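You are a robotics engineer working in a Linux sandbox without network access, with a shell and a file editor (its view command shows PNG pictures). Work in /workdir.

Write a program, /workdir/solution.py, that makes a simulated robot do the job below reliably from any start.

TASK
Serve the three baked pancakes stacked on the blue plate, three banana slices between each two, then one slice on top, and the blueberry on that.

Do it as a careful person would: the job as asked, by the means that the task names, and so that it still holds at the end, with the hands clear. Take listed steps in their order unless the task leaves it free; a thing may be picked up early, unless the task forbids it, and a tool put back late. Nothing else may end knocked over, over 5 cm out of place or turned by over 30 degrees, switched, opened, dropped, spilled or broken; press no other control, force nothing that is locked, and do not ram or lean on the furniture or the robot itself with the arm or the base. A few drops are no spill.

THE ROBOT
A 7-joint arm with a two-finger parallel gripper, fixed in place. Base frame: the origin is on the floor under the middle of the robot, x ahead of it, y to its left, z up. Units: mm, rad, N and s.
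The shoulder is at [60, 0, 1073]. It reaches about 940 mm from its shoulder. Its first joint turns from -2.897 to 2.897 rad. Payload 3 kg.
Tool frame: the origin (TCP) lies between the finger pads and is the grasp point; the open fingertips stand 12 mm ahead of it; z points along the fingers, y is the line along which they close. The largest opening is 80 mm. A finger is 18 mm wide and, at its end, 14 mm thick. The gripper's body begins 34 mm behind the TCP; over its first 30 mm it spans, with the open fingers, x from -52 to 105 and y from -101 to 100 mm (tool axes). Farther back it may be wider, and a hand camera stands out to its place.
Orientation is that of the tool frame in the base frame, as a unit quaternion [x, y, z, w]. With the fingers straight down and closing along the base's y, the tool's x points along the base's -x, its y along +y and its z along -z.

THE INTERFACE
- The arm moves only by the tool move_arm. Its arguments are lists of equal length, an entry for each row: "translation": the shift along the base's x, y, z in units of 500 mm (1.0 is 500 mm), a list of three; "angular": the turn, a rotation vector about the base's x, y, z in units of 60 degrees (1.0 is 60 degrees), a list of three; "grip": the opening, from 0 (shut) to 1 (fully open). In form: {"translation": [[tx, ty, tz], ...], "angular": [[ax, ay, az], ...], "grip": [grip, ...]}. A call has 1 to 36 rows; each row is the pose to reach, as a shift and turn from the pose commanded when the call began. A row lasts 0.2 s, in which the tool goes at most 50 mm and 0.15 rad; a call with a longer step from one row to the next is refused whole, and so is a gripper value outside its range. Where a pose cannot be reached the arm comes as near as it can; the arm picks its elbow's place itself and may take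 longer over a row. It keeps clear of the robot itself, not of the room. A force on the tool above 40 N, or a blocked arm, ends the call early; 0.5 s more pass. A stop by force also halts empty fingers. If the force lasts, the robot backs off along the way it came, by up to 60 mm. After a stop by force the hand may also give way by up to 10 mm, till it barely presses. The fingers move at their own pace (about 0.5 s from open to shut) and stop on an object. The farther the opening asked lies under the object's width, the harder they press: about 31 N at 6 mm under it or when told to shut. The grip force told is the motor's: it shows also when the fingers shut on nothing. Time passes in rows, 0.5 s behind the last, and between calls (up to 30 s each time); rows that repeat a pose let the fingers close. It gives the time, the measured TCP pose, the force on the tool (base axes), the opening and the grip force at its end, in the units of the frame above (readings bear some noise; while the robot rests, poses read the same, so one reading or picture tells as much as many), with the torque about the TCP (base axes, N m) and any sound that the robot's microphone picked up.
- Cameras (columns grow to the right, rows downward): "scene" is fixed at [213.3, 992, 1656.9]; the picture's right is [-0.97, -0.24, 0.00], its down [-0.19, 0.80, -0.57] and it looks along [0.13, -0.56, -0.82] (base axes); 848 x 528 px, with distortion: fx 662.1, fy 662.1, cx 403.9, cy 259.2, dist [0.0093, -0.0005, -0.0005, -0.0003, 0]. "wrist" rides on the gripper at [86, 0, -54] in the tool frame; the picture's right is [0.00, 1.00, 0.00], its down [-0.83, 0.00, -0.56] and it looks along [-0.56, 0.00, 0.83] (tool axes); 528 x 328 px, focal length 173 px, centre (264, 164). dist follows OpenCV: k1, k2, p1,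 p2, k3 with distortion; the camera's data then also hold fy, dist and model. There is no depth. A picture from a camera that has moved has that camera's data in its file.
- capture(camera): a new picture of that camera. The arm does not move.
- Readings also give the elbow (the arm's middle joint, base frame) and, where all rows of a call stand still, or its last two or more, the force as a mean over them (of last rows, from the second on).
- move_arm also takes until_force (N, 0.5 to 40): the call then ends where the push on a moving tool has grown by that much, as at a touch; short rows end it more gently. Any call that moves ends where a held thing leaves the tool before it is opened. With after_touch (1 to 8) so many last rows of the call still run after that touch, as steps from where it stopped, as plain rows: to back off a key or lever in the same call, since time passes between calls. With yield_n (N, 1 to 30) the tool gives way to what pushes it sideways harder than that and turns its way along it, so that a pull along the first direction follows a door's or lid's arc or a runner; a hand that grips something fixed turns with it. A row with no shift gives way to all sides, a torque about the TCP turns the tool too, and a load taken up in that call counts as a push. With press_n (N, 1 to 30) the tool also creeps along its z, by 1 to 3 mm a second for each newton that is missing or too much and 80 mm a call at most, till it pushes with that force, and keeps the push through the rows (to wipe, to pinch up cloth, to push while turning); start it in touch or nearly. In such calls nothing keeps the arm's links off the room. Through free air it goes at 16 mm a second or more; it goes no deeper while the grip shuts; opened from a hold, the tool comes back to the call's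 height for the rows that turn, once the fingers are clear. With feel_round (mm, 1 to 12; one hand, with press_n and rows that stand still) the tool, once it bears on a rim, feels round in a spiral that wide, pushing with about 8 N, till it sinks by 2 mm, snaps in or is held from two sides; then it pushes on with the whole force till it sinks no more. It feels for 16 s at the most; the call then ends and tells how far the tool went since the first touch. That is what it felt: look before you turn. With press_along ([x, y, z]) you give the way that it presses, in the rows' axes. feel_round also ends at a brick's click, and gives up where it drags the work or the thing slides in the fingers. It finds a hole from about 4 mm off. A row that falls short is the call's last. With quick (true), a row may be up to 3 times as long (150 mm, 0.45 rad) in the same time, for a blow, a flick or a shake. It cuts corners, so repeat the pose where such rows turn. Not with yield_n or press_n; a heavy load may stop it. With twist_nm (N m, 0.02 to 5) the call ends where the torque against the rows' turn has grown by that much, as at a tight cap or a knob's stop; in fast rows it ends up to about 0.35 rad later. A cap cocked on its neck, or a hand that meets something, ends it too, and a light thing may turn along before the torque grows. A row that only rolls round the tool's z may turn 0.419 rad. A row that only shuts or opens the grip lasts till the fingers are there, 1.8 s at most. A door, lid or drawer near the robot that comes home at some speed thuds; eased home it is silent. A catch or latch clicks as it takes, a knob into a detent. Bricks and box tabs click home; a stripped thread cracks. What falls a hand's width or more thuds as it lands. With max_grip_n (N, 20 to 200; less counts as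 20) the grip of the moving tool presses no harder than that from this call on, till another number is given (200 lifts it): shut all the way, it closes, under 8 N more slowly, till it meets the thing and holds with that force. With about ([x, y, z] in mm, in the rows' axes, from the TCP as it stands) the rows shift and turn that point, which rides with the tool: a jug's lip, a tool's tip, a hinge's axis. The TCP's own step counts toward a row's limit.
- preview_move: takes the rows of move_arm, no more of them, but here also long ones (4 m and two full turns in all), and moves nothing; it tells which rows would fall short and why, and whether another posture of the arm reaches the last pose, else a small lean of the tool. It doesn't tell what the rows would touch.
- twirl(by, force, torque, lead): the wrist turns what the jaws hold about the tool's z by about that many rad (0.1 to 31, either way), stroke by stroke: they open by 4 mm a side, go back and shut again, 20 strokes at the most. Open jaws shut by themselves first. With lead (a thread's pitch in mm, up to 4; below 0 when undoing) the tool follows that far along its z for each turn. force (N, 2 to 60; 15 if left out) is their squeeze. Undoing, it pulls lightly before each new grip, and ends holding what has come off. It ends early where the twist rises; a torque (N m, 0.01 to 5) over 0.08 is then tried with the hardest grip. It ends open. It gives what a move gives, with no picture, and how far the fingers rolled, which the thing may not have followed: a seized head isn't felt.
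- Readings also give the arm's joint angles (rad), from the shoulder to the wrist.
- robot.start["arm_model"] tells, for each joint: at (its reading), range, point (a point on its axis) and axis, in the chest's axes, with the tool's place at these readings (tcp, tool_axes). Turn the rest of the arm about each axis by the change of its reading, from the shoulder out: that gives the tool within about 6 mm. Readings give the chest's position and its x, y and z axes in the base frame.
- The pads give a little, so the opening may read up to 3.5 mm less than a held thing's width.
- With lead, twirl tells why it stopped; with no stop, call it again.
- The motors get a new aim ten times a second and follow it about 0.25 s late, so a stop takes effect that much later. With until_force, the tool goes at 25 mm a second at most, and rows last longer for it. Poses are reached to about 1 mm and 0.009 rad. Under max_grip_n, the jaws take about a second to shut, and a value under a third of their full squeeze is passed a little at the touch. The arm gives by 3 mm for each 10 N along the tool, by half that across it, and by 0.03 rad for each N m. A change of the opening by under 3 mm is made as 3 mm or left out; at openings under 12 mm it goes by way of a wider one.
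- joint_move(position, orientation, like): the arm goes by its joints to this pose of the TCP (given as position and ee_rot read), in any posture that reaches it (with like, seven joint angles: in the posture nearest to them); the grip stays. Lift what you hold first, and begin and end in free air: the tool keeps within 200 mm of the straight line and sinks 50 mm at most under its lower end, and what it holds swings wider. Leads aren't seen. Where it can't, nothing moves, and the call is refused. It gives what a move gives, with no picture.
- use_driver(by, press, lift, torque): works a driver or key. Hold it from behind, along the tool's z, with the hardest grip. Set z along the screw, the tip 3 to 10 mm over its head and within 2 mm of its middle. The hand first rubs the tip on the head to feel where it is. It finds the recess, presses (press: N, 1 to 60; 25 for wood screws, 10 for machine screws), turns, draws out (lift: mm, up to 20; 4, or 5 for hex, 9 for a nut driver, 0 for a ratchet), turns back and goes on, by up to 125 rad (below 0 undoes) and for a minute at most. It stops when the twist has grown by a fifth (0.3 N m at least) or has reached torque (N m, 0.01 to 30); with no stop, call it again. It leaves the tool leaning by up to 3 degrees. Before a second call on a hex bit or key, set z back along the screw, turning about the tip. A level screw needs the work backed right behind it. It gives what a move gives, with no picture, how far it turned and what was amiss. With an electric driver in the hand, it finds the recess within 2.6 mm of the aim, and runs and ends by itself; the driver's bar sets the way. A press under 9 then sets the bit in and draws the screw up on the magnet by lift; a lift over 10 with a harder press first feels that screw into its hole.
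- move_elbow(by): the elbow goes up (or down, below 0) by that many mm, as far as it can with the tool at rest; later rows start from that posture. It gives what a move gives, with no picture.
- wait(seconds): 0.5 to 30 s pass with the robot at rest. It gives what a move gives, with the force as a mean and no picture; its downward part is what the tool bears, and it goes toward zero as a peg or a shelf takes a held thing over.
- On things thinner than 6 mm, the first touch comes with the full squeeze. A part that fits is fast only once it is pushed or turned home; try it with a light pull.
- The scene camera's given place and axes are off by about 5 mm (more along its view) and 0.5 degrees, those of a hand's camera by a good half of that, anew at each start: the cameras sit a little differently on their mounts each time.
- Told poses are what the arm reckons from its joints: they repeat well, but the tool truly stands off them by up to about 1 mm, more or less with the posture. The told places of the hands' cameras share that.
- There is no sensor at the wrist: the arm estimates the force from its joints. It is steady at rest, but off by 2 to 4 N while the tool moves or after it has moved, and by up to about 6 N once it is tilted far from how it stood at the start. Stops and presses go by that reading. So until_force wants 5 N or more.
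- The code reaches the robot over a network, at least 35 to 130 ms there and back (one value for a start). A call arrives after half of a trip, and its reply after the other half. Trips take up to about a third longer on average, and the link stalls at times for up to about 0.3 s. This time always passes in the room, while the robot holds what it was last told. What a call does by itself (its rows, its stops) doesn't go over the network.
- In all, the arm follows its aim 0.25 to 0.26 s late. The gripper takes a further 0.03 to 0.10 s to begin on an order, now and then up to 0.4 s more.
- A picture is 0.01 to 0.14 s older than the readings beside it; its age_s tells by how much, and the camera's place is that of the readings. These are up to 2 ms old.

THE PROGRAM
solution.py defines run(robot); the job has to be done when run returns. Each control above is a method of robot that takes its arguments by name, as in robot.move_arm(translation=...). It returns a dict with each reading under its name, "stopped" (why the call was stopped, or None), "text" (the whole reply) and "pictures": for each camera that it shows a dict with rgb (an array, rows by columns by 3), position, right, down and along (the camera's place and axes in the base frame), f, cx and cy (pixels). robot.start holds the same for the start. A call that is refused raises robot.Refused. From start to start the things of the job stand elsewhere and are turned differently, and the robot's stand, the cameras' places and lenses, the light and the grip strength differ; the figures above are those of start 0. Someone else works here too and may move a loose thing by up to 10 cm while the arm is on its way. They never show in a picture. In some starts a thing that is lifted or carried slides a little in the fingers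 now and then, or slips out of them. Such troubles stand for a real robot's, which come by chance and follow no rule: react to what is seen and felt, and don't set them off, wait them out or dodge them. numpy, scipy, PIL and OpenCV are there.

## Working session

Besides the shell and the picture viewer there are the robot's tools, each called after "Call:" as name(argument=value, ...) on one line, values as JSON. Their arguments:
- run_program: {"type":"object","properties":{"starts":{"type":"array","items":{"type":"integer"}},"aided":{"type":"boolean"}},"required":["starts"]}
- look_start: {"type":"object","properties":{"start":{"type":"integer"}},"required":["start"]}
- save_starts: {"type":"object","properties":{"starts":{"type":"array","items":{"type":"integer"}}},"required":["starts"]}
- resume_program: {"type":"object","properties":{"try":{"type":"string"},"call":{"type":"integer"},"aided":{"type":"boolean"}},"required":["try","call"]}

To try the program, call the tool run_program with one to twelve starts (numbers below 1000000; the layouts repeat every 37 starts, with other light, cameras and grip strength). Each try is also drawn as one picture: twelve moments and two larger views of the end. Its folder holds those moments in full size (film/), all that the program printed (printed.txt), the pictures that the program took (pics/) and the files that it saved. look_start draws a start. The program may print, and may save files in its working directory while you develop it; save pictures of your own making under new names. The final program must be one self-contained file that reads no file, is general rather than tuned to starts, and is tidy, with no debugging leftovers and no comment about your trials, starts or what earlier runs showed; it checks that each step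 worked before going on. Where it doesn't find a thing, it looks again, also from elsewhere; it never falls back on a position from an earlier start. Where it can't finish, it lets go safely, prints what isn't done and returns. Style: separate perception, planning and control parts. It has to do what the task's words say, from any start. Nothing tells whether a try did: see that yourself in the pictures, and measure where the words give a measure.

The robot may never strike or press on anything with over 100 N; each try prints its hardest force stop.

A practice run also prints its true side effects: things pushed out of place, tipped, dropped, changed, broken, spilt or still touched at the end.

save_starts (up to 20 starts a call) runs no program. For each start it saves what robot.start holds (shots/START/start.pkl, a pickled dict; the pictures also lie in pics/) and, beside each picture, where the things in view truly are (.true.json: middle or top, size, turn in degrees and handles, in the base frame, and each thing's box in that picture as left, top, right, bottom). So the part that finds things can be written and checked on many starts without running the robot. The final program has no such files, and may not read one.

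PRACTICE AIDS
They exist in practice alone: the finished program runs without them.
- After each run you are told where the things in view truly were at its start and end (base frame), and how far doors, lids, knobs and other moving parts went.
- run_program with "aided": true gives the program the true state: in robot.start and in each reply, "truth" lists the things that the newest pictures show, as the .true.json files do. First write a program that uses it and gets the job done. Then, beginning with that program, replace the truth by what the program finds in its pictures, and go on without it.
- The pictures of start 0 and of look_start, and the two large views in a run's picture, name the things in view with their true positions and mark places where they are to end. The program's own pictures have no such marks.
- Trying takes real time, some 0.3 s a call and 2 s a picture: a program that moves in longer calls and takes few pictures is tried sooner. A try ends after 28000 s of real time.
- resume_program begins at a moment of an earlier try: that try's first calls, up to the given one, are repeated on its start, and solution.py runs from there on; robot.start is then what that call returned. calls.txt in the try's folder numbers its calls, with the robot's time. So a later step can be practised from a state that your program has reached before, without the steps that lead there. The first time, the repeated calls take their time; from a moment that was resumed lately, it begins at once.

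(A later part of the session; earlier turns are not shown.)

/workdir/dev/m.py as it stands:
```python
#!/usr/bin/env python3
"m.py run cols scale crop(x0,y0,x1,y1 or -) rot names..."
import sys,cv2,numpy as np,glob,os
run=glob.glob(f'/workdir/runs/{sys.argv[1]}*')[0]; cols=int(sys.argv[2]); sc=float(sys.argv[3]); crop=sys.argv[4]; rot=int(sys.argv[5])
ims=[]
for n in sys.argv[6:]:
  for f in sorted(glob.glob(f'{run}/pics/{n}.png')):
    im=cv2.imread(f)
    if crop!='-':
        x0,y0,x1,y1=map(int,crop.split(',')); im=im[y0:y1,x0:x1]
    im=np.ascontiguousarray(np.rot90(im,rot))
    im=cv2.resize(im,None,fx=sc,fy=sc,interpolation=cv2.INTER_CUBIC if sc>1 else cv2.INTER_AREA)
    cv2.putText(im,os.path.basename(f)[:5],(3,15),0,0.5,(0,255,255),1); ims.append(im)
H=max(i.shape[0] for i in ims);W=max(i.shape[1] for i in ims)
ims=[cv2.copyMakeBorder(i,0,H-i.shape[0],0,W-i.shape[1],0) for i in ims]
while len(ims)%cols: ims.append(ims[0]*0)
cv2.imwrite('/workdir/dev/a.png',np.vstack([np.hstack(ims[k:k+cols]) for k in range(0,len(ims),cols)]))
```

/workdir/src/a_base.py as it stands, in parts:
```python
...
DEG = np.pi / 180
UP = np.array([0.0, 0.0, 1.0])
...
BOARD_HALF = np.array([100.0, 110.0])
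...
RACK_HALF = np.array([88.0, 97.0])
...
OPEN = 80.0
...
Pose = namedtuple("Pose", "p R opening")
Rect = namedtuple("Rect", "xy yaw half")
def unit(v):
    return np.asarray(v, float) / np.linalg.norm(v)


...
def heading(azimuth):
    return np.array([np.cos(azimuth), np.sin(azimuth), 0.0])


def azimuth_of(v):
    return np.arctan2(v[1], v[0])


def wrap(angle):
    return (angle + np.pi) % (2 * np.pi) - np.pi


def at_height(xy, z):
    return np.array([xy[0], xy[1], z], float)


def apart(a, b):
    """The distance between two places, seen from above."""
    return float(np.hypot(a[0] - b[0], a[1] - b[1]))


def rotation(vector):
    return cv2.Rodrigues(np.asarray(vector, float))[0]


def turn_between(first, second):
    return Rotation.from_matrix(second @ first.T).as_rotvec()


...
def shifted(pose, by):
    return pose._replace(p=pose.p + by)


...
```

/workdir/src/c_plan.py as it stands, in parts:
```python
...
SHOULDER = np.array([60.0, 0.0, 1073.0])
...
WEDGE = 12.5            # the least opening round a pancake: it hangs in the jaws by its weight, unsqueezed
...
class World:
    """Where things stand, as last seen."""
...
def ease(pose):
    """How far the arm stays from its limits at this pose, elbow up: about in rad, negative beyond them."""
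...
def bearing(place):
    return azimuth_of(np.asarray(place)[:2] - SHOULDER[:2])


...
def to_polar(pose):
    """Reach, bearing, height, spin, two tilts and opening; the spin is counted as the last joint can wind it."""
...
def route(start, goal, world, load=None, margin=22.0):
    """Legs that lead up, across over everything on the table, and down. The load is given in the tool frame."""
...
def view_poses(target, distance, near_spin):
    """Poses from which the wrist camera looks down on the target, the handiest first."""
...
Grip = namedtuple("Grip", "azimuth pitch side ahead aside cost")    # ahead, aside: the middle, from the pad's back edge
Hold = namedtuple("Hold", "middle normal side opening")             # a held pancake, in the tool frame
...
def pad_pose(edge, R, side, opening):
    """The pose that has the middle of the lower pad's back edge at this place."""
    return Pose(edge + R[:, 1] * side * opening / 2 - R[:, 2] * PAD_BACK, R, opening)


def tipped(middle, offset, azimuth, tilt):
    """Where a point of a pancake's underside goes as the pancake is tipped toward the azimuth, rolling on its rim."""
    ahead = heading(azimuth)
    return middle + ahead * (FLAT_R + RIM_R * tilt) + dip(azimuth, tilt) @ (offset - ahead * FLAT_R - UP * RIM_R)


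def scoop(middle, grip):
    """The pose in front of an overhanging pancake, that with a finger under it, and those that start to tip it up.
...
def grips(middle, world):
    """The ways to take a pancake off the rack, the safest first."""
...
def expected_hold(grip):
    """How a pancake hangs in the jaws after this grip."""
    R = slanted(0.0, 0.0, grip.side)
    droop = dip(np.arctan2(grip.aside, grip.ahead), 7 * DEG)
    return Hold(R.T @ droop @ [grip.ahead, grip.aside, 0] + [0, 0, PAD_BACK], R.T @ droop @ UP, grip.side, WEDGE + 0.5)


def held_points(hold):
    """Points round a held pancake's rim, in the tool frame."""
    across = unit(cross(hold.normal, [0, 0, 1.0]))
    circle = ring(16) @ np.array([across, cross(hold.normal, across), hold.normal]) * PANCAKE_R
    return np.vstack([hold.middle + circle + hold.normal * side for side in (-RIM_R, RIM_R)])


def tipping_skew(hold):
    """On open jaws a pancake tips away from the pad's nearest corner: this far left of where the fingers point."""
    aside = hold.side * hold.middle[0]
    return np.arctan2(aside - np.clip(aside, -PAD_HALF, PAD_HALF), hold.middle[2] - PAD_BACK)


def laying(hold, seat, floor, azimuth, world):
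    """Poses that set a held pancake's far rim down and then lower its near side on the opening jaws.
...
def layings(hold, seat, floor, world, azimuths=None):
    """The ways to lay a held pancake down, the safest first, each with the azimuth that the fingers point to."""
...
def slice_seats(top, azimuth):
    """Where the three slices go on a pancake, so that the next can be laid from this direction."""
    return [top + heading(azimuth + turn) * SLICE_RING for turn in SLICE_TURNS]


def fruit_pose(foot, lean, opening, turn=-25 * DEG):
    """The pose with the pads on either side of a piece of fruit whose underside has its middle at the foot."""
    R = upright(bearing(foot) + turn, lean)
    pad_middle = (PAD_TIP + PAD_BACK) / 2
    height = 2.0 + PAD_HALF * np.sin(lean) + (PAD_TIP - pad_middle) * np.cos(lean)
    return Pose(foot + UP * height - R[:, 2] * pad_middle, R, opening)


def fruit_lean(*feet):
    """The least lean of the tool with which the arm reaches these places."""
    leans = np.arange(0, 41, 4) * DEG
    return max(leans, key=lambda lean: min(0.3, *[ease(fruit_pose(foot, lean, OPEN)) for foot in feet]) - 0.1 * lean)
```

```bash
cd /workdir && cat > src/d_arm.py <<'EOF'

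# ======================================================================================
# Control
# ======================================================================================

class Trouble(Exception):
    """A step did not go as planned."""


class Slipped(Trouble):
    """The robot reports that a held thing left the fingers."""


def between(first, second, t):
    return Pose(first.p + (second.p - first.p) * t, rotation(turn_between(first.R, second.R) * t) @ first.R,
                first.opening + (second.opening - first.opening) * t)


def rows_along(poses, step, turn):
    """Rows that lead smoothly from the first of these poses through the others, starting and ending slowly."""
    lengths = [max(np.linalg.norm(b.p - a.p) / step, np.linalg.norm(turn_between(a.R, b.R)) / turn, 1e-6)
               for a, b in zip(poses, poses[1:])]
    marks = np.r_[0, np.cumsum(lengths)]
    if marks[-1] < 1e-3 and poses[0].opening == poses[-1].opening:
        return []
    t = np.linspace(0, 1, int(np.ceil(1.3 * marks[-1])) + 1)[1:]
    rows = []
    for mark in marks[-1] * (0.4 * t + 0.6 * t * t * (3 - 2 * t)):
        k = min(np.searchsorted(marks, mark) - 1, len(lengths) - 1)
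        rows.append(between(poses[k], poses[k + 1], (mark - marks[k]) / lengths[k]))
    return rows


class Arm:
    """Moves the tool through poses given in the base frame, and checks that it got there."""
    MOST_ROWS = 36

    def __init__(self, robot):
        self.robot = robot
        self.reading = robot.start
        self.pose = self.measured()

    def measured(self):
        return Pose(np.array(self.reading["position"], float), Rotation.from_quat(self.reading["ee_rot"]).as_matrix(),
                    self.reading["gripper_width"])

    def arguments(self, rows):
        return dict(translation=[((row.p - self.pose.p) / 500).tolist() for row in rows],
                    angular=[(turn_between(self.pose.R, row.R) / (60 * DEG)).tolist() for row in rows],
                    grip=[float(np.clip(row.opening / OPEN, 0, 1)) for row in rows])

    def reaches(self, poses):
        """Whether the arm can go through these poses, one after the other."""
        picks = np.unique(np.linspace(0, len(poses) - 1, self.MOST_ROWS).round().astype(int))
        try:
            return "would fall short" not in self.robot.preview_move(**self.arguments([poses[k] for k in picks]))
        except self.robot.Refused:
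            return False

    def run(self, rows):
        """One row each 0.2 s."""
        for first in range(0, len(rows), self.MOST_ROWS):
            part = rows[first:first + self.MOST_ROWS]
            self.reading = self.robot.move_arm(**self.arguments(part))
            now, stop = self.measured(), self.reading["stopped"]
            fell_short = any(key.startswith("out of reach") for key in self.reading)
            if not stop and not fell_short:
                self.pose = part[-1]
                continue
            self.pose = now
            if stop and "left the tool" in stop:
                raise Slipped(stop)
            raise Trouble(stop or "a pose was out of reach")

    def move(self, *poses, step=45.0, turn=0.14):
        self.run(rows_along([self.pose, *poses], step, turn))

    def travel(self, legs, step=45.0, turn=0.14):
        rows, start = [], self.pose
        for leg in legs:
            rows += rows_along([start, *leg], step, turn)
            start = leg[-1]
        self.run(rows)

    def open_to(self, opening):
        self.run([self.pose._replace(opening=opening)])

    def close_to(self, least):
        """Shuts the jaws to within a millimetre over this opening; they go by whole millimetres from where they are."""
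        now = self.reading["gripper_width"]
        self.open_to(now - np.floor(now - least) + 0.3)
        self.pose = self.pose._replace(opening=max(self.pose.opening, self.reading["gripper_width"]))

    def picture(self, camera):
        self.reading = self.robot.capture(camera=camera)
        return self.reading["pictures"][camera]

EOF
cat > dev/aid1.py <<'EOF'
import pickle
np.set_printoptions(precision=1,suppress=True,linewidth=170)
LOG=[]
class Draft:
    def __init__(s,robot):
        s.A=Arm(robot); s.w=World(); s.T=robot.start['truth']; s.known={}
        T=s.T if isinstance(s.T,list) else s.T['things']
        s.T=T; s.start=T
        P=s.get('baked pancake'); s.w.pancakes=P
        a=azimuth_of(P[1]-P[0]); c=np.mean(P,0)-rotation(UP*a)@[62/3,-98/3,0]; s.w.rack=Rect(c[:2],a,RACK_HALF)
        s.w.plate=s.get('blue plate')[0]
        s.slices=[at_height(c,772) for c in s.get('banana slice')]; s.berry=at_height(s.get('blueberry')[0],772)
        s.w.fruit=[c+UP*15 for c in s.slices]
        b=[x for x in T if x['name']=='fruit board']
        if b: s.w.board=Rect(np.array(b[0]['centre'][:2]),b[0]['yaw']*DEG,BOARD_HALF)
    def get(s,n): return [np.array(x['centre'],float) for x in s.T if x['name']==n]
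    def near(s,n,p):
        L=[x for x in s.T if x['name']==n]
        if not L: return None,None
        x=min(L,key=lambda x:np.linalg.norm(np.array(x['centre'])-p)); return np.array(x['centre'],float),x.get('tilt')
    def snap(s,tag,cam='wrist'):
        pic=s.A.picture(cam); T=s.A.reading.get('truth',[]); s.T=T if isinstance(T,list) else T['things']
        LOG.append(dict(tag=tag,cam=cam,truth=s.T,pose=tuple(s.A.measured()),cmd=tuple(s.A.pose),q=s.A.reading['joint angles'],t=s.A.reading['time_s']))
        pickle.dump(LOG,open('log.pkl','wb'))
    def state(s,tag):
        A=s.A; m=A.measured()
        print('  %-6s t%5.0f err'%(tag,A.reading['time_s']),m.p-A.pose.p,'rot',turn_between(A.pose.R,m.R)/DEG,'q',np.array(A.reading['joint angles']),'e%.2f'%ease(A.pose))
    def go(s,goal,load=None,**kw):
        legs=route(s.A.pose,goal,s.w,load)
        s.A.travel(legs,**kw)
    def view(s,target,tag,dist=170,spin=None,skip=0):
        spin=to_polar(s.A.pose)[3] if spin is None else spin
        for pose in view_poses(target,dist,spin)[skip:]:
            if s.A.reaches(sum(route(s.A.pose,pose,s.w),[])): break
            print('  view not reachable',(to_polar(pose)[3]-bearing(target))/DEG,ease(pose))
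        s.go(pose); s.snap(tag)
    def held(s,side):
        m=s.A.measured(); c,t=s.near('baked pancake',m.p+m.R[:,2]*40); c=m.R.T@(c-m.p)
        if np.linalg.norm(c)>70: raise Trouble('pancake lost')
        d=unit(c*[1,0,1]-[0,0,8]); droop=np.arctan2(-side*c[1],np.hypot(c[0],c[2]-5))
        n=np.array([0,side,0])*np.cos(droop)+d*np.sin(droop)
        print('  held',c,'tilt',t,'w',m.opening,'gf',s.A.reading['gripper_force'])
        return Hold(c,n,side,s.A.pose.opening)
    def choose(s,seat,floor,worst):
        opts=[]
        for m in s.w.pancakes:
            G=grips(m,s.w)
            if G: opts.append((G[0].cost,m,G))
        c,m,G=max(opts,key=lambda o:o[0])
        rest=replace(s.w,pancakes=[p for p in s.w.pancakes if p is not m])
        az=layings(expected_hold(G[0]),seat,floor,rest)[0][0]
        return m,G[0],az
    def pancake(s,m,g,az,seat,floor):
        A=s.A
        for k in range(4):
            s.view(m,'pancake',spin=to_polar(scoop(m,g).front)[3])
            c,_=s.near('baked pancake',m)
            if apart(c,m)>2:
                print('MOVED pancake',c-m); s.w.pancakes=s.get('baked pancake'); s.w.pancakes=[p for p in s.w.pancakes if apart(p,s.w.plate)>60]
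                r=[x for x in s.T if x['name']=='pancake rack']; print(r,s.w.rack)
                if r: s.w.rack=Rect(np.array(r[0]['centre'][:2]),r[0]['yaw']*DEG,RACK_HALF)
                m=c; g=grips(m,s.w)[0]; continue
            sc=scoop(m,g)
            print('grip p%.0f D%.0f a%.0f/%.0f'%(g.pitch/DEG,(g.azimuth-bearing(m))/DEG,g.ahead,g.aside),A.reaches(sum(route(A.pose,sc.front,s.w),[])+[sc.under]+sc.lifting))
            s.go(sc.front); s.snap('front'); s.state('front')
            c,_=s.near('baked pancake',m)
            if apart(c,m)<2: break
            print('MOVED at front',c-m)
        A.move(sc.under,step=10); s.snap('under'); s.state('under'); print('  under',s.near('baked pancake',m)[0]-m)
        top=sc.lifting[-1]
        A.run([sc.lifting[0]]+rows_along(sc.lifting,5,1)+[top._replace(opening=w) for w in np.linspace(80,18,15)[1:]])
        s.snap('tipped'); s.held(g.side); A.close_to(WEDGE)
        s.w.pancakes=[p for p in s.w.pancakes if apart(p,m)>20]
        A.move(shifted(A.pose,UP*35),step=10); s.snap('held'); hold=s.held(g.side)
        L=layings(hold,seat,floor,s.w,None if floor<770 else az+np.array([0,5,-5,10,-10])*DEG)
        az,plan=L[0] if floor<770 else min(L,key=lambda l:abs(l[0]-az))
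        s.go(plan.above,held_points(hold),step=30,turn=.1); s.snap('above'); hold=s.held(g.side); s.state('above')
        c,_=s.near('blue plate',seat)
        if apart(c,s.w.plate)>2: print('MOVED plate',c-s.w.plate); seat=seat+at_height(c-s.w.plate,0); s.w.plate=c
        plan=laying(hold,seat,floor,az,s.w)
        A.move(plan.above,step=20); A.move(plan.touch,step=5)
        A.run(plan.lowering); s.snap('lowered'); c0,t0=s.near('baked pancake',seat); s.state('low')
        A.move(plan.leaving[0],step=6); A.move(plan.leaving[1],step=25)
        s.w.stack=seat+UP*12
        s.view(s.w.stack,'stack',150)
        c,t=s.near('baked pancake',seat+UP*6); Rz=rotation(-UP*az)
        print('LAID D%.0f pitch %.0f-%.0f'%(wrap(az-bearing(seat))/DEG,np.arcsin(-plan.touch.R[2,2])/DEG,np.arcsin(-plan.lowering[-1].R[2,2])/DEG),'low',Rz@(c0-seat),t0,'end',Rz@(c-seat-UP*6),t,'plate',s.near('blue plate',seat)[0]-s.w.plate)
        s.w.stack=c+UP*6; s.w.plate=s.near('blue plate',seat)[0]
    def fruit(s,foot,seat,name):
        A=s.A; berry=name=='blueberry'; h=13 if berry else 15; wo=30 if berry else 42
        for k in range(4):
            lean=fruit_lean(foot,seat); at=fruit_pose(foot,lean,wo)
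            s.go(shifted(at,UP*60)); s.snap('over '+name)
            c,_=s.near(name,foot)
            if apart(c,foot)>2: print('MOVED',name,c-foot); foot=at_height(c,c[2]-h/2); continue
            A.move(shifted(at,UP*20),step=25); A.move(at,step=10); s.snap('at '+name)
            c,_=s.near(name,foot)
            if apart(c,foot)>2: print('MOVED late',name,c-foot); foot=at_height(c,c[2]-h/2); continue
            A.close_to(15.0 if berry else 30.0); g=(A.reading['gripper_width'],A.reading['gripper_force'])
            s.w.fruit=[f for f in s.w.fruit if apart(f,foot)>10]
            to=fruit_pose(seat+UP*.5,lean,A.pose.opening); slips=0; lost=False
            for goal,kw in ((shifted(A.pose,UP*25),dict(step=15)),(shifted(to,UP*25),dict(step=40))):
                for j in range(6):
                    try:
                        s.go(goal,np.array([[0,0,20.]]),**kw); break
                    except Slipped:
                        slips+=1; s.snap('slip '+name); m=A.measured(); c,_=s.near(name,m.p)
                        if np.linalg.norm(c-m.p)>20: lost=True; break
                if not lost: s.snap('held '+name)
                m=A.measured(); c,t=s.near(name,m.p); ih=m.R.T@(c-m.p)
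                if np.linalg.norm(ih)>20: lost=True; break
            if lost:
                print('LOST',name,c,t,g,'slips',slips); foot=at_height(c,c[2]-h/2); A.open_to(wo); continue
            c,_=s.near('blue plate',seat)
            if apart(c,s.w.plate)>2:
                print('MOVED plate',c-s.w.plate); d=at_height(c-s.w.plate,0); seat=seat+d; s.w.plate=c; s.w.stack=s.w.stack+d; to=shifted(to,d); A.move(shifted(to,UP*25))
            for j in range(3):
                try: A.move(to,step=8); break
                except Slipped: slips+=1
            A.open_to(wo-2); A.move(shifted(A.pose,UP*45),step=20); s.snap('put '+name)
            c,t=s.near(name,seat+UP*h/2)
            print(name[:6],'lean %.0f'%(lean/DEG),g,'slips',slips,'inhand',ih,'end',c-seat-UP*h/2,t)
            return c+UP*h/2
    def work(s):
        s.snap('scene','scene')
        mid=np.mean(s.slices,0)
        s.view(s.w.plate,'overview',330)
        for sp in (130,240,340): s.view(mid,'board',170,bearing(mid)+sp*DEG)
        seat=at_height(s.w.plate,766); floor=766
        m,g,az=s.choose(seat,floor,True)
        s.slices.sort(key=lambda c:-apart(c,SHOULDER))
        for layer in range(3):
            s.pancake(m,g,az,seat,floor)
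            top=s.w.stack; floor=top[2]; seat=top+UP*15
            if layer==2: break
            s.w.stack=seat
            m,g,az=s.choose(seat,floor,True)
            for k in range(3):
                p0=s.w.plate.copy()
                s.fruit(s.slices.pop(),slice_seats(top,az+tipping_skew(expected_hold(g))/2)[k],'banana slice')
                d=at_height(s.w.plate-p0,0); top=top+d; seat=seat+d
            s.view(top,'layer',150); s.snap('scene','scene')
        s.w.stack=seat
        t=s.fruit(s.slices.pop(),top,'banana slice'); s.w.stack=t+UP*13
        s.fruit(s.berry,t,'blueberry')
        s.view(t,'final',150); s.snap('scene','scene')
def run(robot):
    d=Draft(robot)
    try: d.work()
    except Trouble as e: print('TROUBLE',e,d.A.reading['text'][:600]); d.snap('trouble','scene'); d.snap('trouble')
EOF
cat src/a_base.py src/c_plan.py src/d_arm.py dev/aid1.py > solution.py; python3 -c "import solution"
```

```text
(no output)
```

Call:
run_program(starts=[0], aided=true)

```text
start 0: the program crashed; ended at 0 s after 1 calls; force stops 0; side effects: none; picture: runs/021_start0/film.png
truly, at the start (base frame, mm): baked pancake middle [189.0, 703.0, 821.0], turned -43.0 degrees; baked pancake middle [268.0, 629.0, 821.0], turned 27.0 degrees; baked pancake middle [358.0, 715.0, 821.0], turned 97.0 degrees; banana slice middle [630.0, 414.0, 779.0], turned -71.0 degrees; banana slice middle [652.0, 351.0, 779.0], turned -40.0 degrees; banana slice middle [673.0, 289.0, 779.0], turned -9.0 degrees; banana slice middle [697.0, 436.0, 779.0], turned 22.0 degrees; banana slice middle [718.0, 374.0, 779.0], turned 53.0 degrees; banana slice middle [739.0, 311.0, 779.0], turned 84.0 degrees; banana slice middle [793.0, 364.0, 779.0], turned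 115.0 degrees; blueberry middle [771.0, 429.0, 778.0], turned -71.0 degrees; blue plate middle [491.0, 566.0, 770.0], turned -28.0 degrees; pancake rack middle [279.0, 720.0, 787.0], turned -43.0 degrees
truly, at the end (base frame, mm): baked pancake middle [189.0, 703.0, 821.0], turned -43.0 degrees; baked pancake middle [268.0, 629.0, 821.0], turned 27.0 degrees; baked pancake middle [358.0, 715.0, 821.0], turned 97.0 degrees; banana slice middle [630.0, 414.0, 779.0], turned -71.0 degrees; banana slice middle [652.0, 351.0, 779.0], turned -40.0 degrees; banana slice middle [673.0, 289.0, 779.0], turned -9.0 degrees; banana slice middle [697.0, 436.0, 779.0], turned 22.0 degrees; banana slice middle [718.0, 374.0, 779.0], turned 53.0 degrees; banana slice middle [739.0, 311.0, 779.0], turned 84.0 degrees; banana slice middle [793.0, 364.0, 779.0], turned 115.0 degrees; blueberry middle [771.0, 429.0, 778.0], turned -71.0 degrees; blue plate middle [491.0, 566.0, 770.0], turned -28.0 degrees; pancake rack middle [279.0, 720.0, 787.0], turned -43.0 degrees
Traceback (most recent call last):
  File "solution.py", line 673, in run
    try: d.work()
         ~~~~~~^^
  File "solution.py", line 649, in work
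    s.snap('scene','scene')
    ~~~~~~^^^^^^^^^^^^^^^^^
  File "solution.py", line 547, in snap
    LOG.append(dict(tag=tag,cam=cam,truth=s.T,pose=tuple(s.A.measured()),cmd=tuple(s.A.pose),q=s.A.reading['joint angles'],t=s.A.reading['time_s']))
                                                         ~~~~~~~~~~~~^^
  File "solution.py", line 471, in measured
    return Pose(np.array(self.reading["position"], float), Rotation.from_quat(self.reading["ee_rot"]).as_matrix(),
                         ~~~~~~~~~~~~^^^^^^^^^^^^
KeyError: 'position'
```

```bash
cd /workdir && python3 - <<'EOF'
s=open('src/d_arm.py').read()
s=s.replace('''        self.reading = self.robot.capture(camera=camera)
        return self.reading["pictures"][camera]
''','''        return self.robot.capture(camera=camera)["pictures"][camera]
''')
open('src/d_arm.py','w').write(s)
s=open('dev/aid1.py').read()
s=s.replace("pic=s.A.picture(cam); T=s.A.reading.get('truth',[]);","o=s.A.robot.capture(camera=cam); T=o.get('truth',[]);")
open('dev/aid1.py','w').write(s)
EOF
cat src/a_base.py src/c_plan.py src/d_arm.py dev/aid1.py > solution.py
```

```text
(no output)
```

Call:
run_program(starts=[0], aided=true)

```text
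start 0: the program ran to its end; ended at 43 s after 28 calls; force stops 0; side effects: none; picture: runs/022_start0/film.png
truly, at the start (base frame, mm): baked pancake middle [189.0, 703.0, 821.0], turned -43.0 degrees; baked pancake middle [268.0, 629.0, 821.0], turned 27.0 degrees; baked pancake middle [358.0, 715.0, 821.0], turned 97.0 degrees; banana slice middle [630.0, 414.0, 779.0], turned -71.0 degrees; banana slice middle [652.0, 351.0, 779.0], turned -40.0 degrees; banana slice middle [673.0, 289.0, 779.0], turned -9.0 degrees; banana slice middle [697.0, 436.0, 779.0], turned 22.0 degrees; banana slice middle [718.0, 374.0, 779.0], turned 53.0 degrees; banana slice middle [739.0, 311.0, 779.0], turned 84.0 degrees; banana slice middle [793.0, 364.0, 779.0], turned 115.0 degrees; blueberry middle [771.0, 429.0, 778.0], turned -71.0 degrees; blue plate middle [491.0, 566.0, 770.0], turned -28.0 degrees; pancake rack middle [279.0, 720.0, 787.0], turned -43.0 degrees
truly, at the end (base frame, mm): baked pancake middle [189.0, 703.0, 821.0], turned -43.0 degrees; baked pancake middle [268.0, 629.0, 821.0], turned 27.0 degrees; baked pancake middle [339.0, 740.0, 821.0], turned 101.0 degrees; banana slice middle [697.0, 436.0, 779.0], turned 22.0 degrees; banana slice middle [718.0, 374.0, 779.0], turned 53.0 degrees; banana slice middle [739.0, 311.0, 779.0], turned 84.0 degrees; banana slice middle [793.0, 364.0, 779.0], turned 115.0 degrees; blueberry middle [771.0, 429.0, 778.0], turned -71.0 degrees; blue plate middle [491.0, 566.0, 770.0], turned -28.0 degrees; pancake rack middle [279.0, 720.0, 787.0], turned -43.0 degrees
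grip p38 D60 a46/9 True
  front  t   32 err [0.3 0.3 0.5] rot [ 0.2 -0.2  0. ] q [ 0.5  1.   0.6  1.5  0.6  0.7 -0.3] e0.68
  under  t   34 err [ 0.1 -0.2 -0.4] rot [ 0.1 -0.2  0. ] q [ 0.6  1.   0.6  1.4  0.6  0.6 -0.3] e0.65
  under [0. 0. 0.]
  held [10.3  0.1 55.5] tilt 34 w 18.6 gf 0.3
TROUBLE pancake lost time_s: 42.3
position: [375.7, 706.7, 913.9]
ee_rot: [-0.288, 0.852, 0.415, -0.138]
force: [-3.1, 3.8, 0.3]
wrist_torque: [-0.14, -0.32, -0.04]
gripper_width: 12.4
gripper_force: 0.1
joint angles: [0.548, 0.911, 0.651, 1.471, 0.6, 0.682, -0.178]
elbow: [281.1, 194.1, 1214.9]
joints allow a turn about the tool's z of: [2.443, -4.189]
chest position: [0.1, 0.0, 1072.8]
chest axes: [[1.0, 0.0, 0.0], [0.0, 1.0, 0.0], [0.0, 0.0, 1.0]]
```

```bash
cd /workdir; cat runs/022*/printed.txt
```

```text
grip p38 D60 a46/9 True
  front  t   32 err [0.3 0.3 0.5] rot [ 0.2 -0.2  0. ] q [ 0.5  1.   0.6  1.5  0.6  0.7 -0.3] e0.68
  under  t   34 err [ 0.1 -0.2 -0.4] rot [ 0.1 -0.2  0. ] q [ 0.6  1.   0.6  1.4  0.6  0.6 -0.3] e0.65
  under [0. 0. 0.]
  held [10.3  0.1 55.5] tilt 34 w 18.6 gf 0.3
TROUBLE pancake lost time_s: 42.3
position: [375.7, 706.7, 913.9]
ee_rot: [-0.288, 0.852, 0.415, -0.138]
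force: [-3.1, 3.8, 0.3]
wrist_torque: [-0.14, -0.32, -0.04]
gripper_width: 12.4
gripper_force: 0.1
joint angles: [0.548, 0.911, 0.651, 1.471, 0.6, 0.682, -0.178]
elbow: [281.1, 194.1, 1214.9]
joints allow a turn about the tool's z of: [2.443, -4.189]
chest position: [0.1, 0.0, 1072.8]
chest axes: [[1.0, 0.0, 0.0], [0.0, 1.0, 0.0], [0.0, 0.0, 1.0]]
```

```bash
cd /workdir && ls runs/022*/pics | grep png | tr '\n' ' '; python3 dev/m.py 022 3 1.1 - 0 '0*_wrist'
```

```text
000_scene.png 000_wrist.png 001_scene.png 004_wrist.png 008_wrist.png 012_wrist.png 015_wrist.png 019_wrist.png 023_wrist.png 025_wrist.png 028_wrist.png 031_wrist.png 032_scene.png 033_wrist.png 
```

View /workdir/dev/a.png

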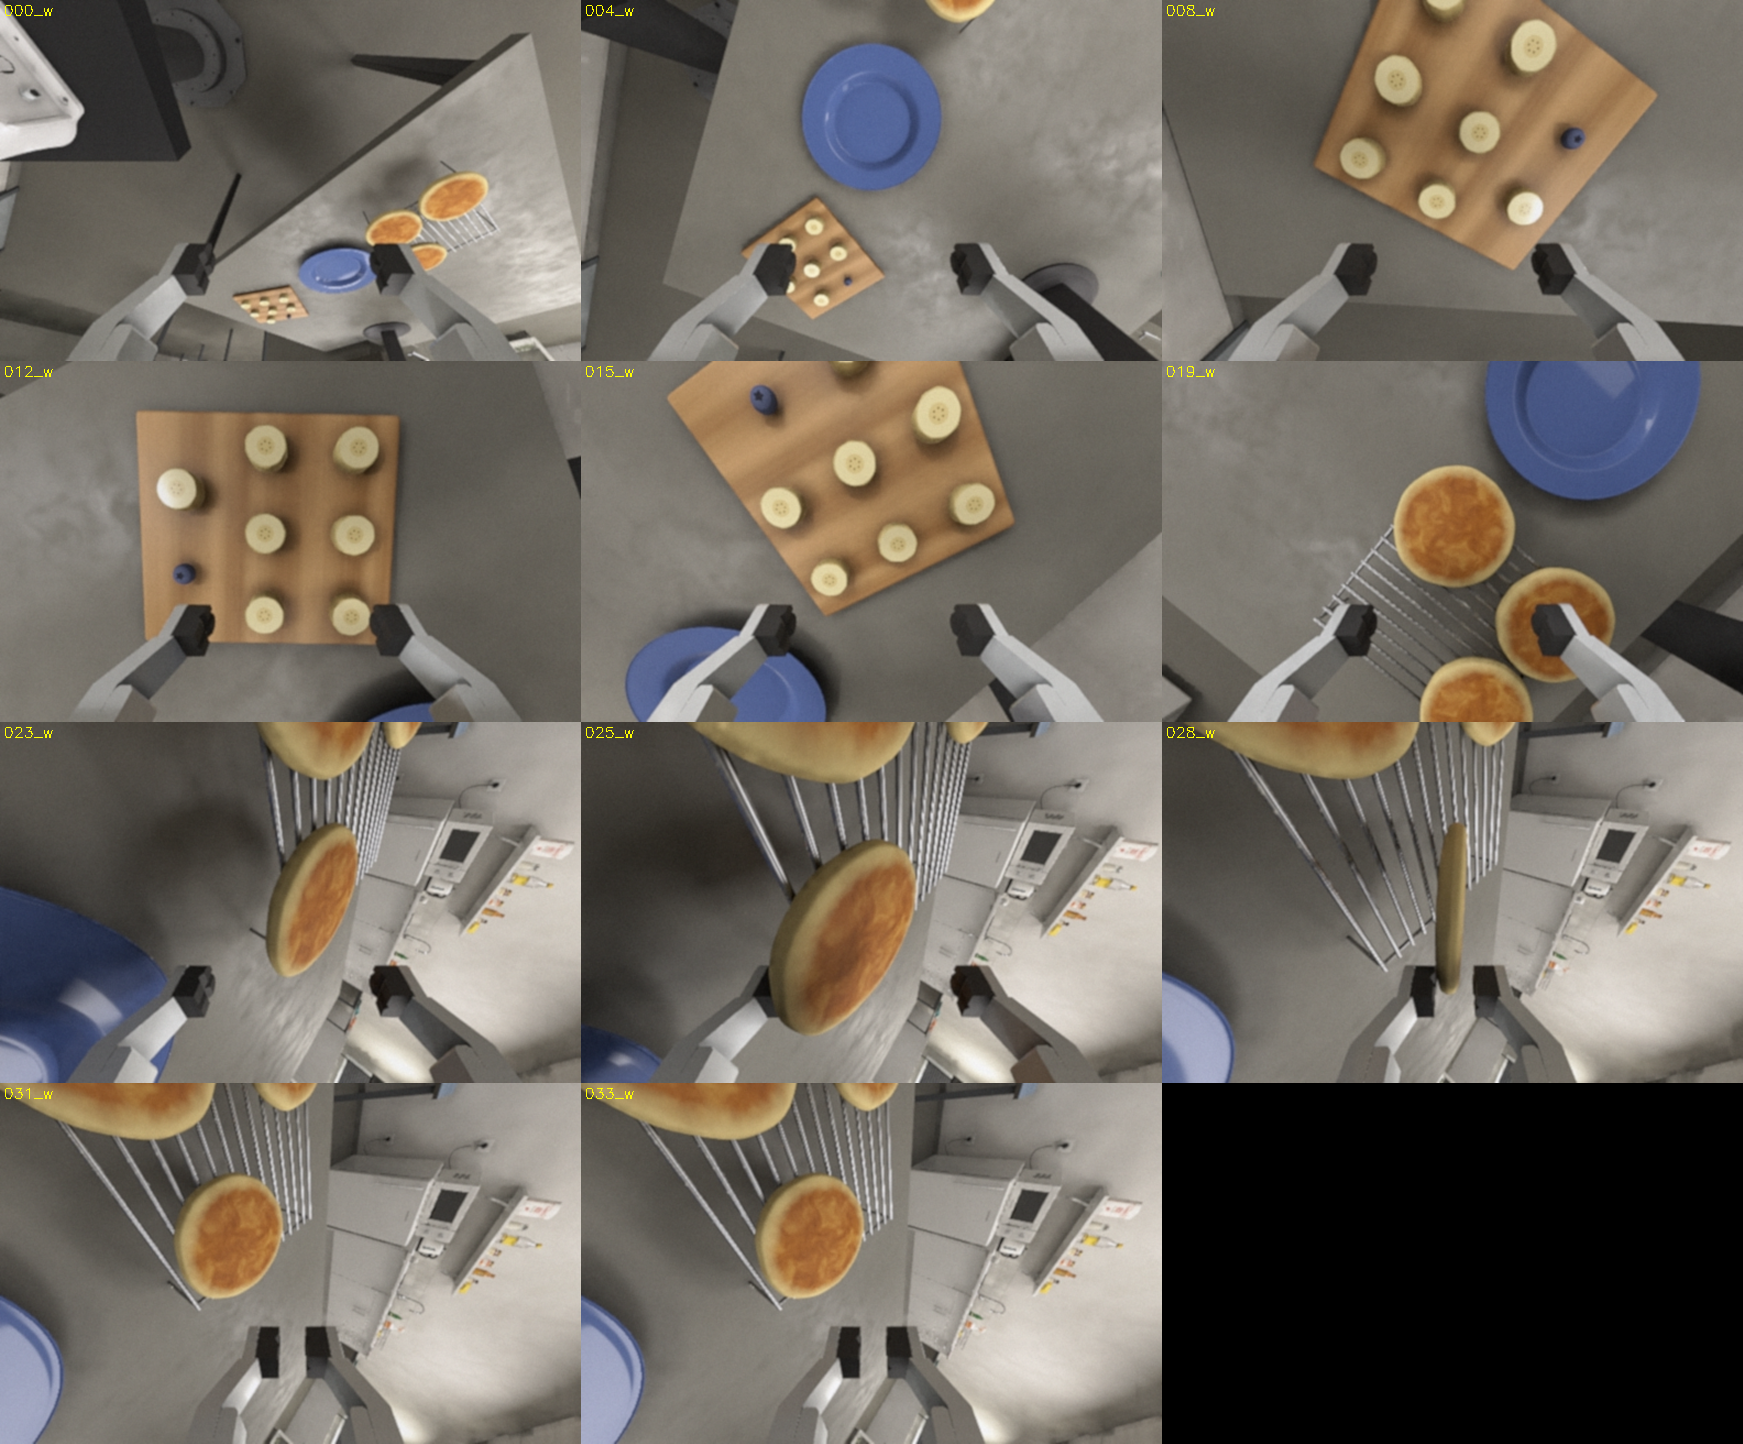

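```bash
cd /workdir && sed -n 14,22p runs/022*/calls.txt; cat > dev/x1.py <<'EOF'
np.set_printoptions(precision=1,suppress=True,linewidth=170)
def truth(robot,name):
    T=robot.capture(camera='wrist')['truth']; T=T if isinstance(T,list) else T['things']
    return [x for x in T if x['name']==name]
def show(A,tag,m,az):
    p=A.measured(); x=min(truth(A.robot,'baked pancake'),key=lambda x:np.linalg.norm(np.array(x['centre'])-p.p-p.R[:,2]*40)); c=np.array(x['centre'])
    print('%-8s'%tag,'moved',rotation(-UP*az)@(c-m),'tilt',x['tilt'],'tool',p.R.T@(c-p.p),'w',p.opening,'gf',A.reading['gripper_force'])
    return c
def setup(robot):
    A=Arm(robot); A.reading=robot.wait(seconds=0.5) if 'position' not in robot.start else robot.start
    return A
EOF
cat > dev/x2.py <<'EOF'
def run(robot):
    A=Arm(robot); m=np.array([358,715,821.]); g=Grip(bearing(m)+60*DEG,38*DEG,1,44.,6.,0); sc=scoop(m,g); az=g.azimuth
    A.move(sc.front); A.move(sc.under,step=10); show(A,'under',m,az)
    R=sc.under.R; off=-rotation(UP*az)@[g.ahead,g.aside,0]
    at=lambda f,w:pad_pose(tipped(m,off,az,f*DEG),R,1,w)
    A.run([at(0,80),at(2,80)]); show(A,'2deg',m,az)
    A.run([at(2+14*t,80-54*t) for t in np.linspace(0,1,13)[1:]]); show(A,'16deg',m,az)
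    for f0,f1 in ((16,24),(24,30),(30,35),(35,40.5)):
        A.run([at(f,26) for f in np.linspace(f0,f1,4)[1:]]); show(A,'%.0fdeg'%f1,m,az)
    A.run([at(40.5,18)]); show(A,'w18',m,az)
    A.pose=A.pose._replace(opening=18); A.move(at(40.5,13)._replace(opening=18)); A.close_to(WEDGE); show(A,'w13',m,az)
    A.move(shifted(A.pose,UP*35),step=10); show(A,'up',m,az)
EOF
cat src/a_base.py src/c_plan.py src/d_arm.py dev/x1.py dev/x2.py > solution.py
```

```text
14 21.2 s preview_move
15 25.0 s move_arm
16 25.1 s capture
17 25.2 s preview_move
18 31.6 s move_arm
19 31.7 s capture
20 33.6 s move_arm
21 33.7 s capture
22 39.8 s move_arm
```

Call:
resume_program(try="022_start0", call=18, aided=true)

```text
start 0: the program ran to its end; ended at 49 s after 22 calls; force stops 0; side effects: none; picture: runs/023_start0/film.png
truly, at the start (base frame, mm): baked pancake middle [189.0, 703.0, 821.0], turned -43.0 degrees; baked pancake middle [268.0, 629.0, 821.0], turned 27.0 degrees; baked pancake middle [358.0, 715.0, 821.0], turned 97.0 degrees; banana slice middle [630.0, 414.0, 779.0], turned -71.0 degrees; banana slice middle [652.0, 351.0, 779.0], turned -40.0 degrees; banana slice middle [673.0, 289.0, 779.0], turned -9.0 degrees; banana slice middle [697.0, 436.0, 779.0], turned 22.0 degrees; banana slice middle [718.0, 374.0, 779.0], turned 53.0 degrees; banana slice middle [739.0, 311.0, 779.0], turned 84.0 degrees; banana slice middle [793.0, 364.0, 779.0], turned 115.0 degrees; blueberry middle [771.0, 429.0, 778.0], turned -71.0 degrees; blue plate middle [491.0, 566.0, 770.0], turned -28.0 degrees; pancake rack middle [279.0, 720.0, 787.0], turned -43.0 degrees
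truly, at the end (base frame, mm): baked pancake middle [189.0, 703.0, 821.0], turned -43.0 degrees; baked pancake middle [268.0, 629.0, 821.0], turned 27.0 degrees; baked pancake middle [343.0, 734.0, 821.0], turned 100.0 degrees; banana slice middle [673.0, 289.0, 779.0], turned -9.0 degrees; banana slice middle [697.0, 436.0, 779.0], turned 22.0 degrees; banana slice middle [718.0, 374.0, 779.0], turned 53.0 degrees; banana slice middle [739.0, 311.0, 779.0], turned 84.0 degrees; banana slice middle [793.0, 364.0, 779.0], turned 115.0 degrees; blueberry middle [771.0, 429.0, 778.0], turned -71.0 degrees; blue plate middle [491.0, 566.0, 770.0], turned -28.0 degrees; pancake rack middle [279.0, 720.0, 787.0], turned -43.0 degrees
under    moved [0. 0. 0.] tilt 0 tool [ 5.4 -6.3 25.8] w 79.9 gf 0.1
2deg     moved [0. 0. 2.] tilt 3 tool [ 5.  -8.8 28.1] w 79.9 gf 0.0
16deg    moved [24.2  0.4  0. ] tilt 0 tool [ 5.6 12.  58.9] w 26.2 gf 0.1
24deg    moved [24.2  0.4  0. ] tilt 0 tool [ 6.3  0.1 63.4] w 26.2 gf 0.0
30deg    moved [24.2  0.4  0. ] tilt 0 tool [ 5.6 -9.1 65.2] w 26.2 gf 0.0
35deg    moved [24.2  0.4  0. ] tilt 0 tool [  5.8 -17.5  66.4] w 26.2 gf 0.1
40deg    moved [24.2  0.4  0. ] tilt 0 tool [  5.8 -26.8  65.7] w 26.2 gf 0.0
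w18      moved [24.2  0.4  0. ] tilt 0 tool [  5.7 -22.7  66.3] w 18.1 gf 0.1
w13      moved [24.2  0.4  0. ] tilt 0 tool [  6.  -20.3  66.3] w 13.2 gf 0.0
up       moved [24.2  0.4  0. ] tilt 0 tool [  5.7 -47.5  87.7] w 13.2 gf 0.0
```

```bash
cd /workdir && cat > dev/x2.py <<'EOF'
def run(robot):
    A=Arm(robot); m=np.array([358,715,821.]); g=Grip(bearing(m)+65*DEG,38*DEG,1,42.,0.,0); sc=scoop(m,g); az=g.azimuth
    A.move(sc.front); A.move(sc.under,step=10); show(A,'under',m,az)
    R=sc.under.R; off=-rotation(UP*az)@[g.ahead,g.aside,0]
    at=lambda f,w,fw=0:pad_pose(tipped(m,off,az,f*DEG)+heading(az)*fw,R,1,w)
    A.run([at(0,80),at(3,80),at(6,80)]); show(A,'6deg',m,az)
    A.run([at(9,80),at(12,80),at(15,80)]); show(A,'15deg',m,az)
    A.run([at(18,80,1),at(21,80,2),at(23,80,3)]); show(A,'23deg',m,az)
    for ws in (np.linspace(80,60,6),np.linspace(60,40,6),np.linspace(40,20,6)):
        A.run([A.pose._replace(opening=w) for w in ws[1:]]); show(A,'w%.0f'%ws[-1],m,az)
    A.close_to(WEDGE); show(A,'w13',m,az)
    A.move(shifted(A.pose,UP*35),step=10); show(A,'up',m,az)
EOF
cat src/a_base.py src/c_plan.py src/d_arm.py dev/x1.py dev/x2.py > solution.py
```

```text
(no output)
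```

Call:
resume_program(try="022_start0", call=18, aided=true)

```text
start 0: the program ran to its end; ended at 47 s after 19 calls; force stops 0; side effects: baked is still touched; picture: runs/024_start0/film.png
truly, at the start (base frame, mm): baked pancake middle [189.0, 703.0, 821.0], turned -43.0 degrees; baked pancake middle [268.0, 629.0, 821.0], turned 27.0 degrees; baked pancake middle [358.0, 715.0, 821.0], turned 97.0 degrees; banana slice middle [630.0, 414.0, 779.0], turned -71.0 degrees; banana slice middle [652.0, 351.0, 779.0], turned -40.0 degrees; banana slice middle [673.0, 289.0, 779.0], turned -9.0 degrees; banana slice middle [697.0, 436.0, 779.0], turned 22.0 degrees; banana slice middle [718.0, 374.0, 779.0], turned 53.0 degrees; banana slice middle [739.0, 311.0, 779.0], turned 84.0 degrees; banana slice middle [793.0, 364.0, 779.0], turned 115.0 degrees; blueberry middle [771.0, 429.0, 778.0], turned -71.0 degrees; blue plate middle [491.0, 566.0, 770.0], turned -28.0 degrees; pancake rack middle [279.0, 720.0, 787.0], turned -43.0 degrees
truly, at the end (base frame, mm): baked pancake middle [189.0, 703.0, 821.0], turned -43.0 degrees; baked pancake middle [268.0, 629.0, 821.0], turned 27.0 degrees; baked pancake middle [341.0, 734.0, 887.0], turned 89.0 degrees; banana slice middle [673.0, 289.0, 779.0], turned -9.0 degrees; banana slice middle [697.0, 436.0, 779.0], turned 22.0 degrees; banana slice middle [718.0, 374.0, 779.0], turned 53.0 degrees; banana slice middle [739.0, 311.0, 779.0], turned 84.0 degrees; banana slice middle [793.0, 364.0, 779.0], turned 115.0 degrees; blueberry middle [771.0, 429.0, 778.0], turned -71.0 degrees; blue plate middle [491.0, 566.0, 770.0], turned -28.0 degrees; pancake rack middle [279.0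, 720.0, 787.0], turned -43.0 degrees
under    moved [0. 0. 0.] tilt 0 tool [ 0.4 -7.6 23.8] w 79.9 gf 0.1
6deg     moved [0.7 0.7 5. ] tilt 7 tool [  0.2 -12.4  28.3] w 79.9 gf 0.0
15deg    moved [ 2.8  0.1 12. ] tilt 15 tool [ -0.5 -18.2  31.8] w 79.9 gf 0.1
23deg    moved [ 9.9  0.5 18. ] tilt 24 tool [ -0.1 -23.2  35.5] w 79.9 gf 0.0
w60      moved [14.1  0.6 21. ] tilt 29 tool [  0.2 -17.7  36.9] w 60.2 gf 0.5
w40      moved [18.4  0.8 25. ] tilt 35 tool [  0.4 -11.8  37.8] w 40.2 gf 0.1
w20      moved [23.3  0.4 29. ] tilt 42 tool [-0.1 -5.3 39.2] w 20.5 gf 0.1
w13      moved [26.2  0.5 31. ] tilt 42 tool [ 0.  -1.9 40.1] w 12.7 gf 0.8
up       moved [25.5 -0.2 66. ] tilt 42 tool [-0.7 -2.7 40. ] w 12.7 gf 0.4
```

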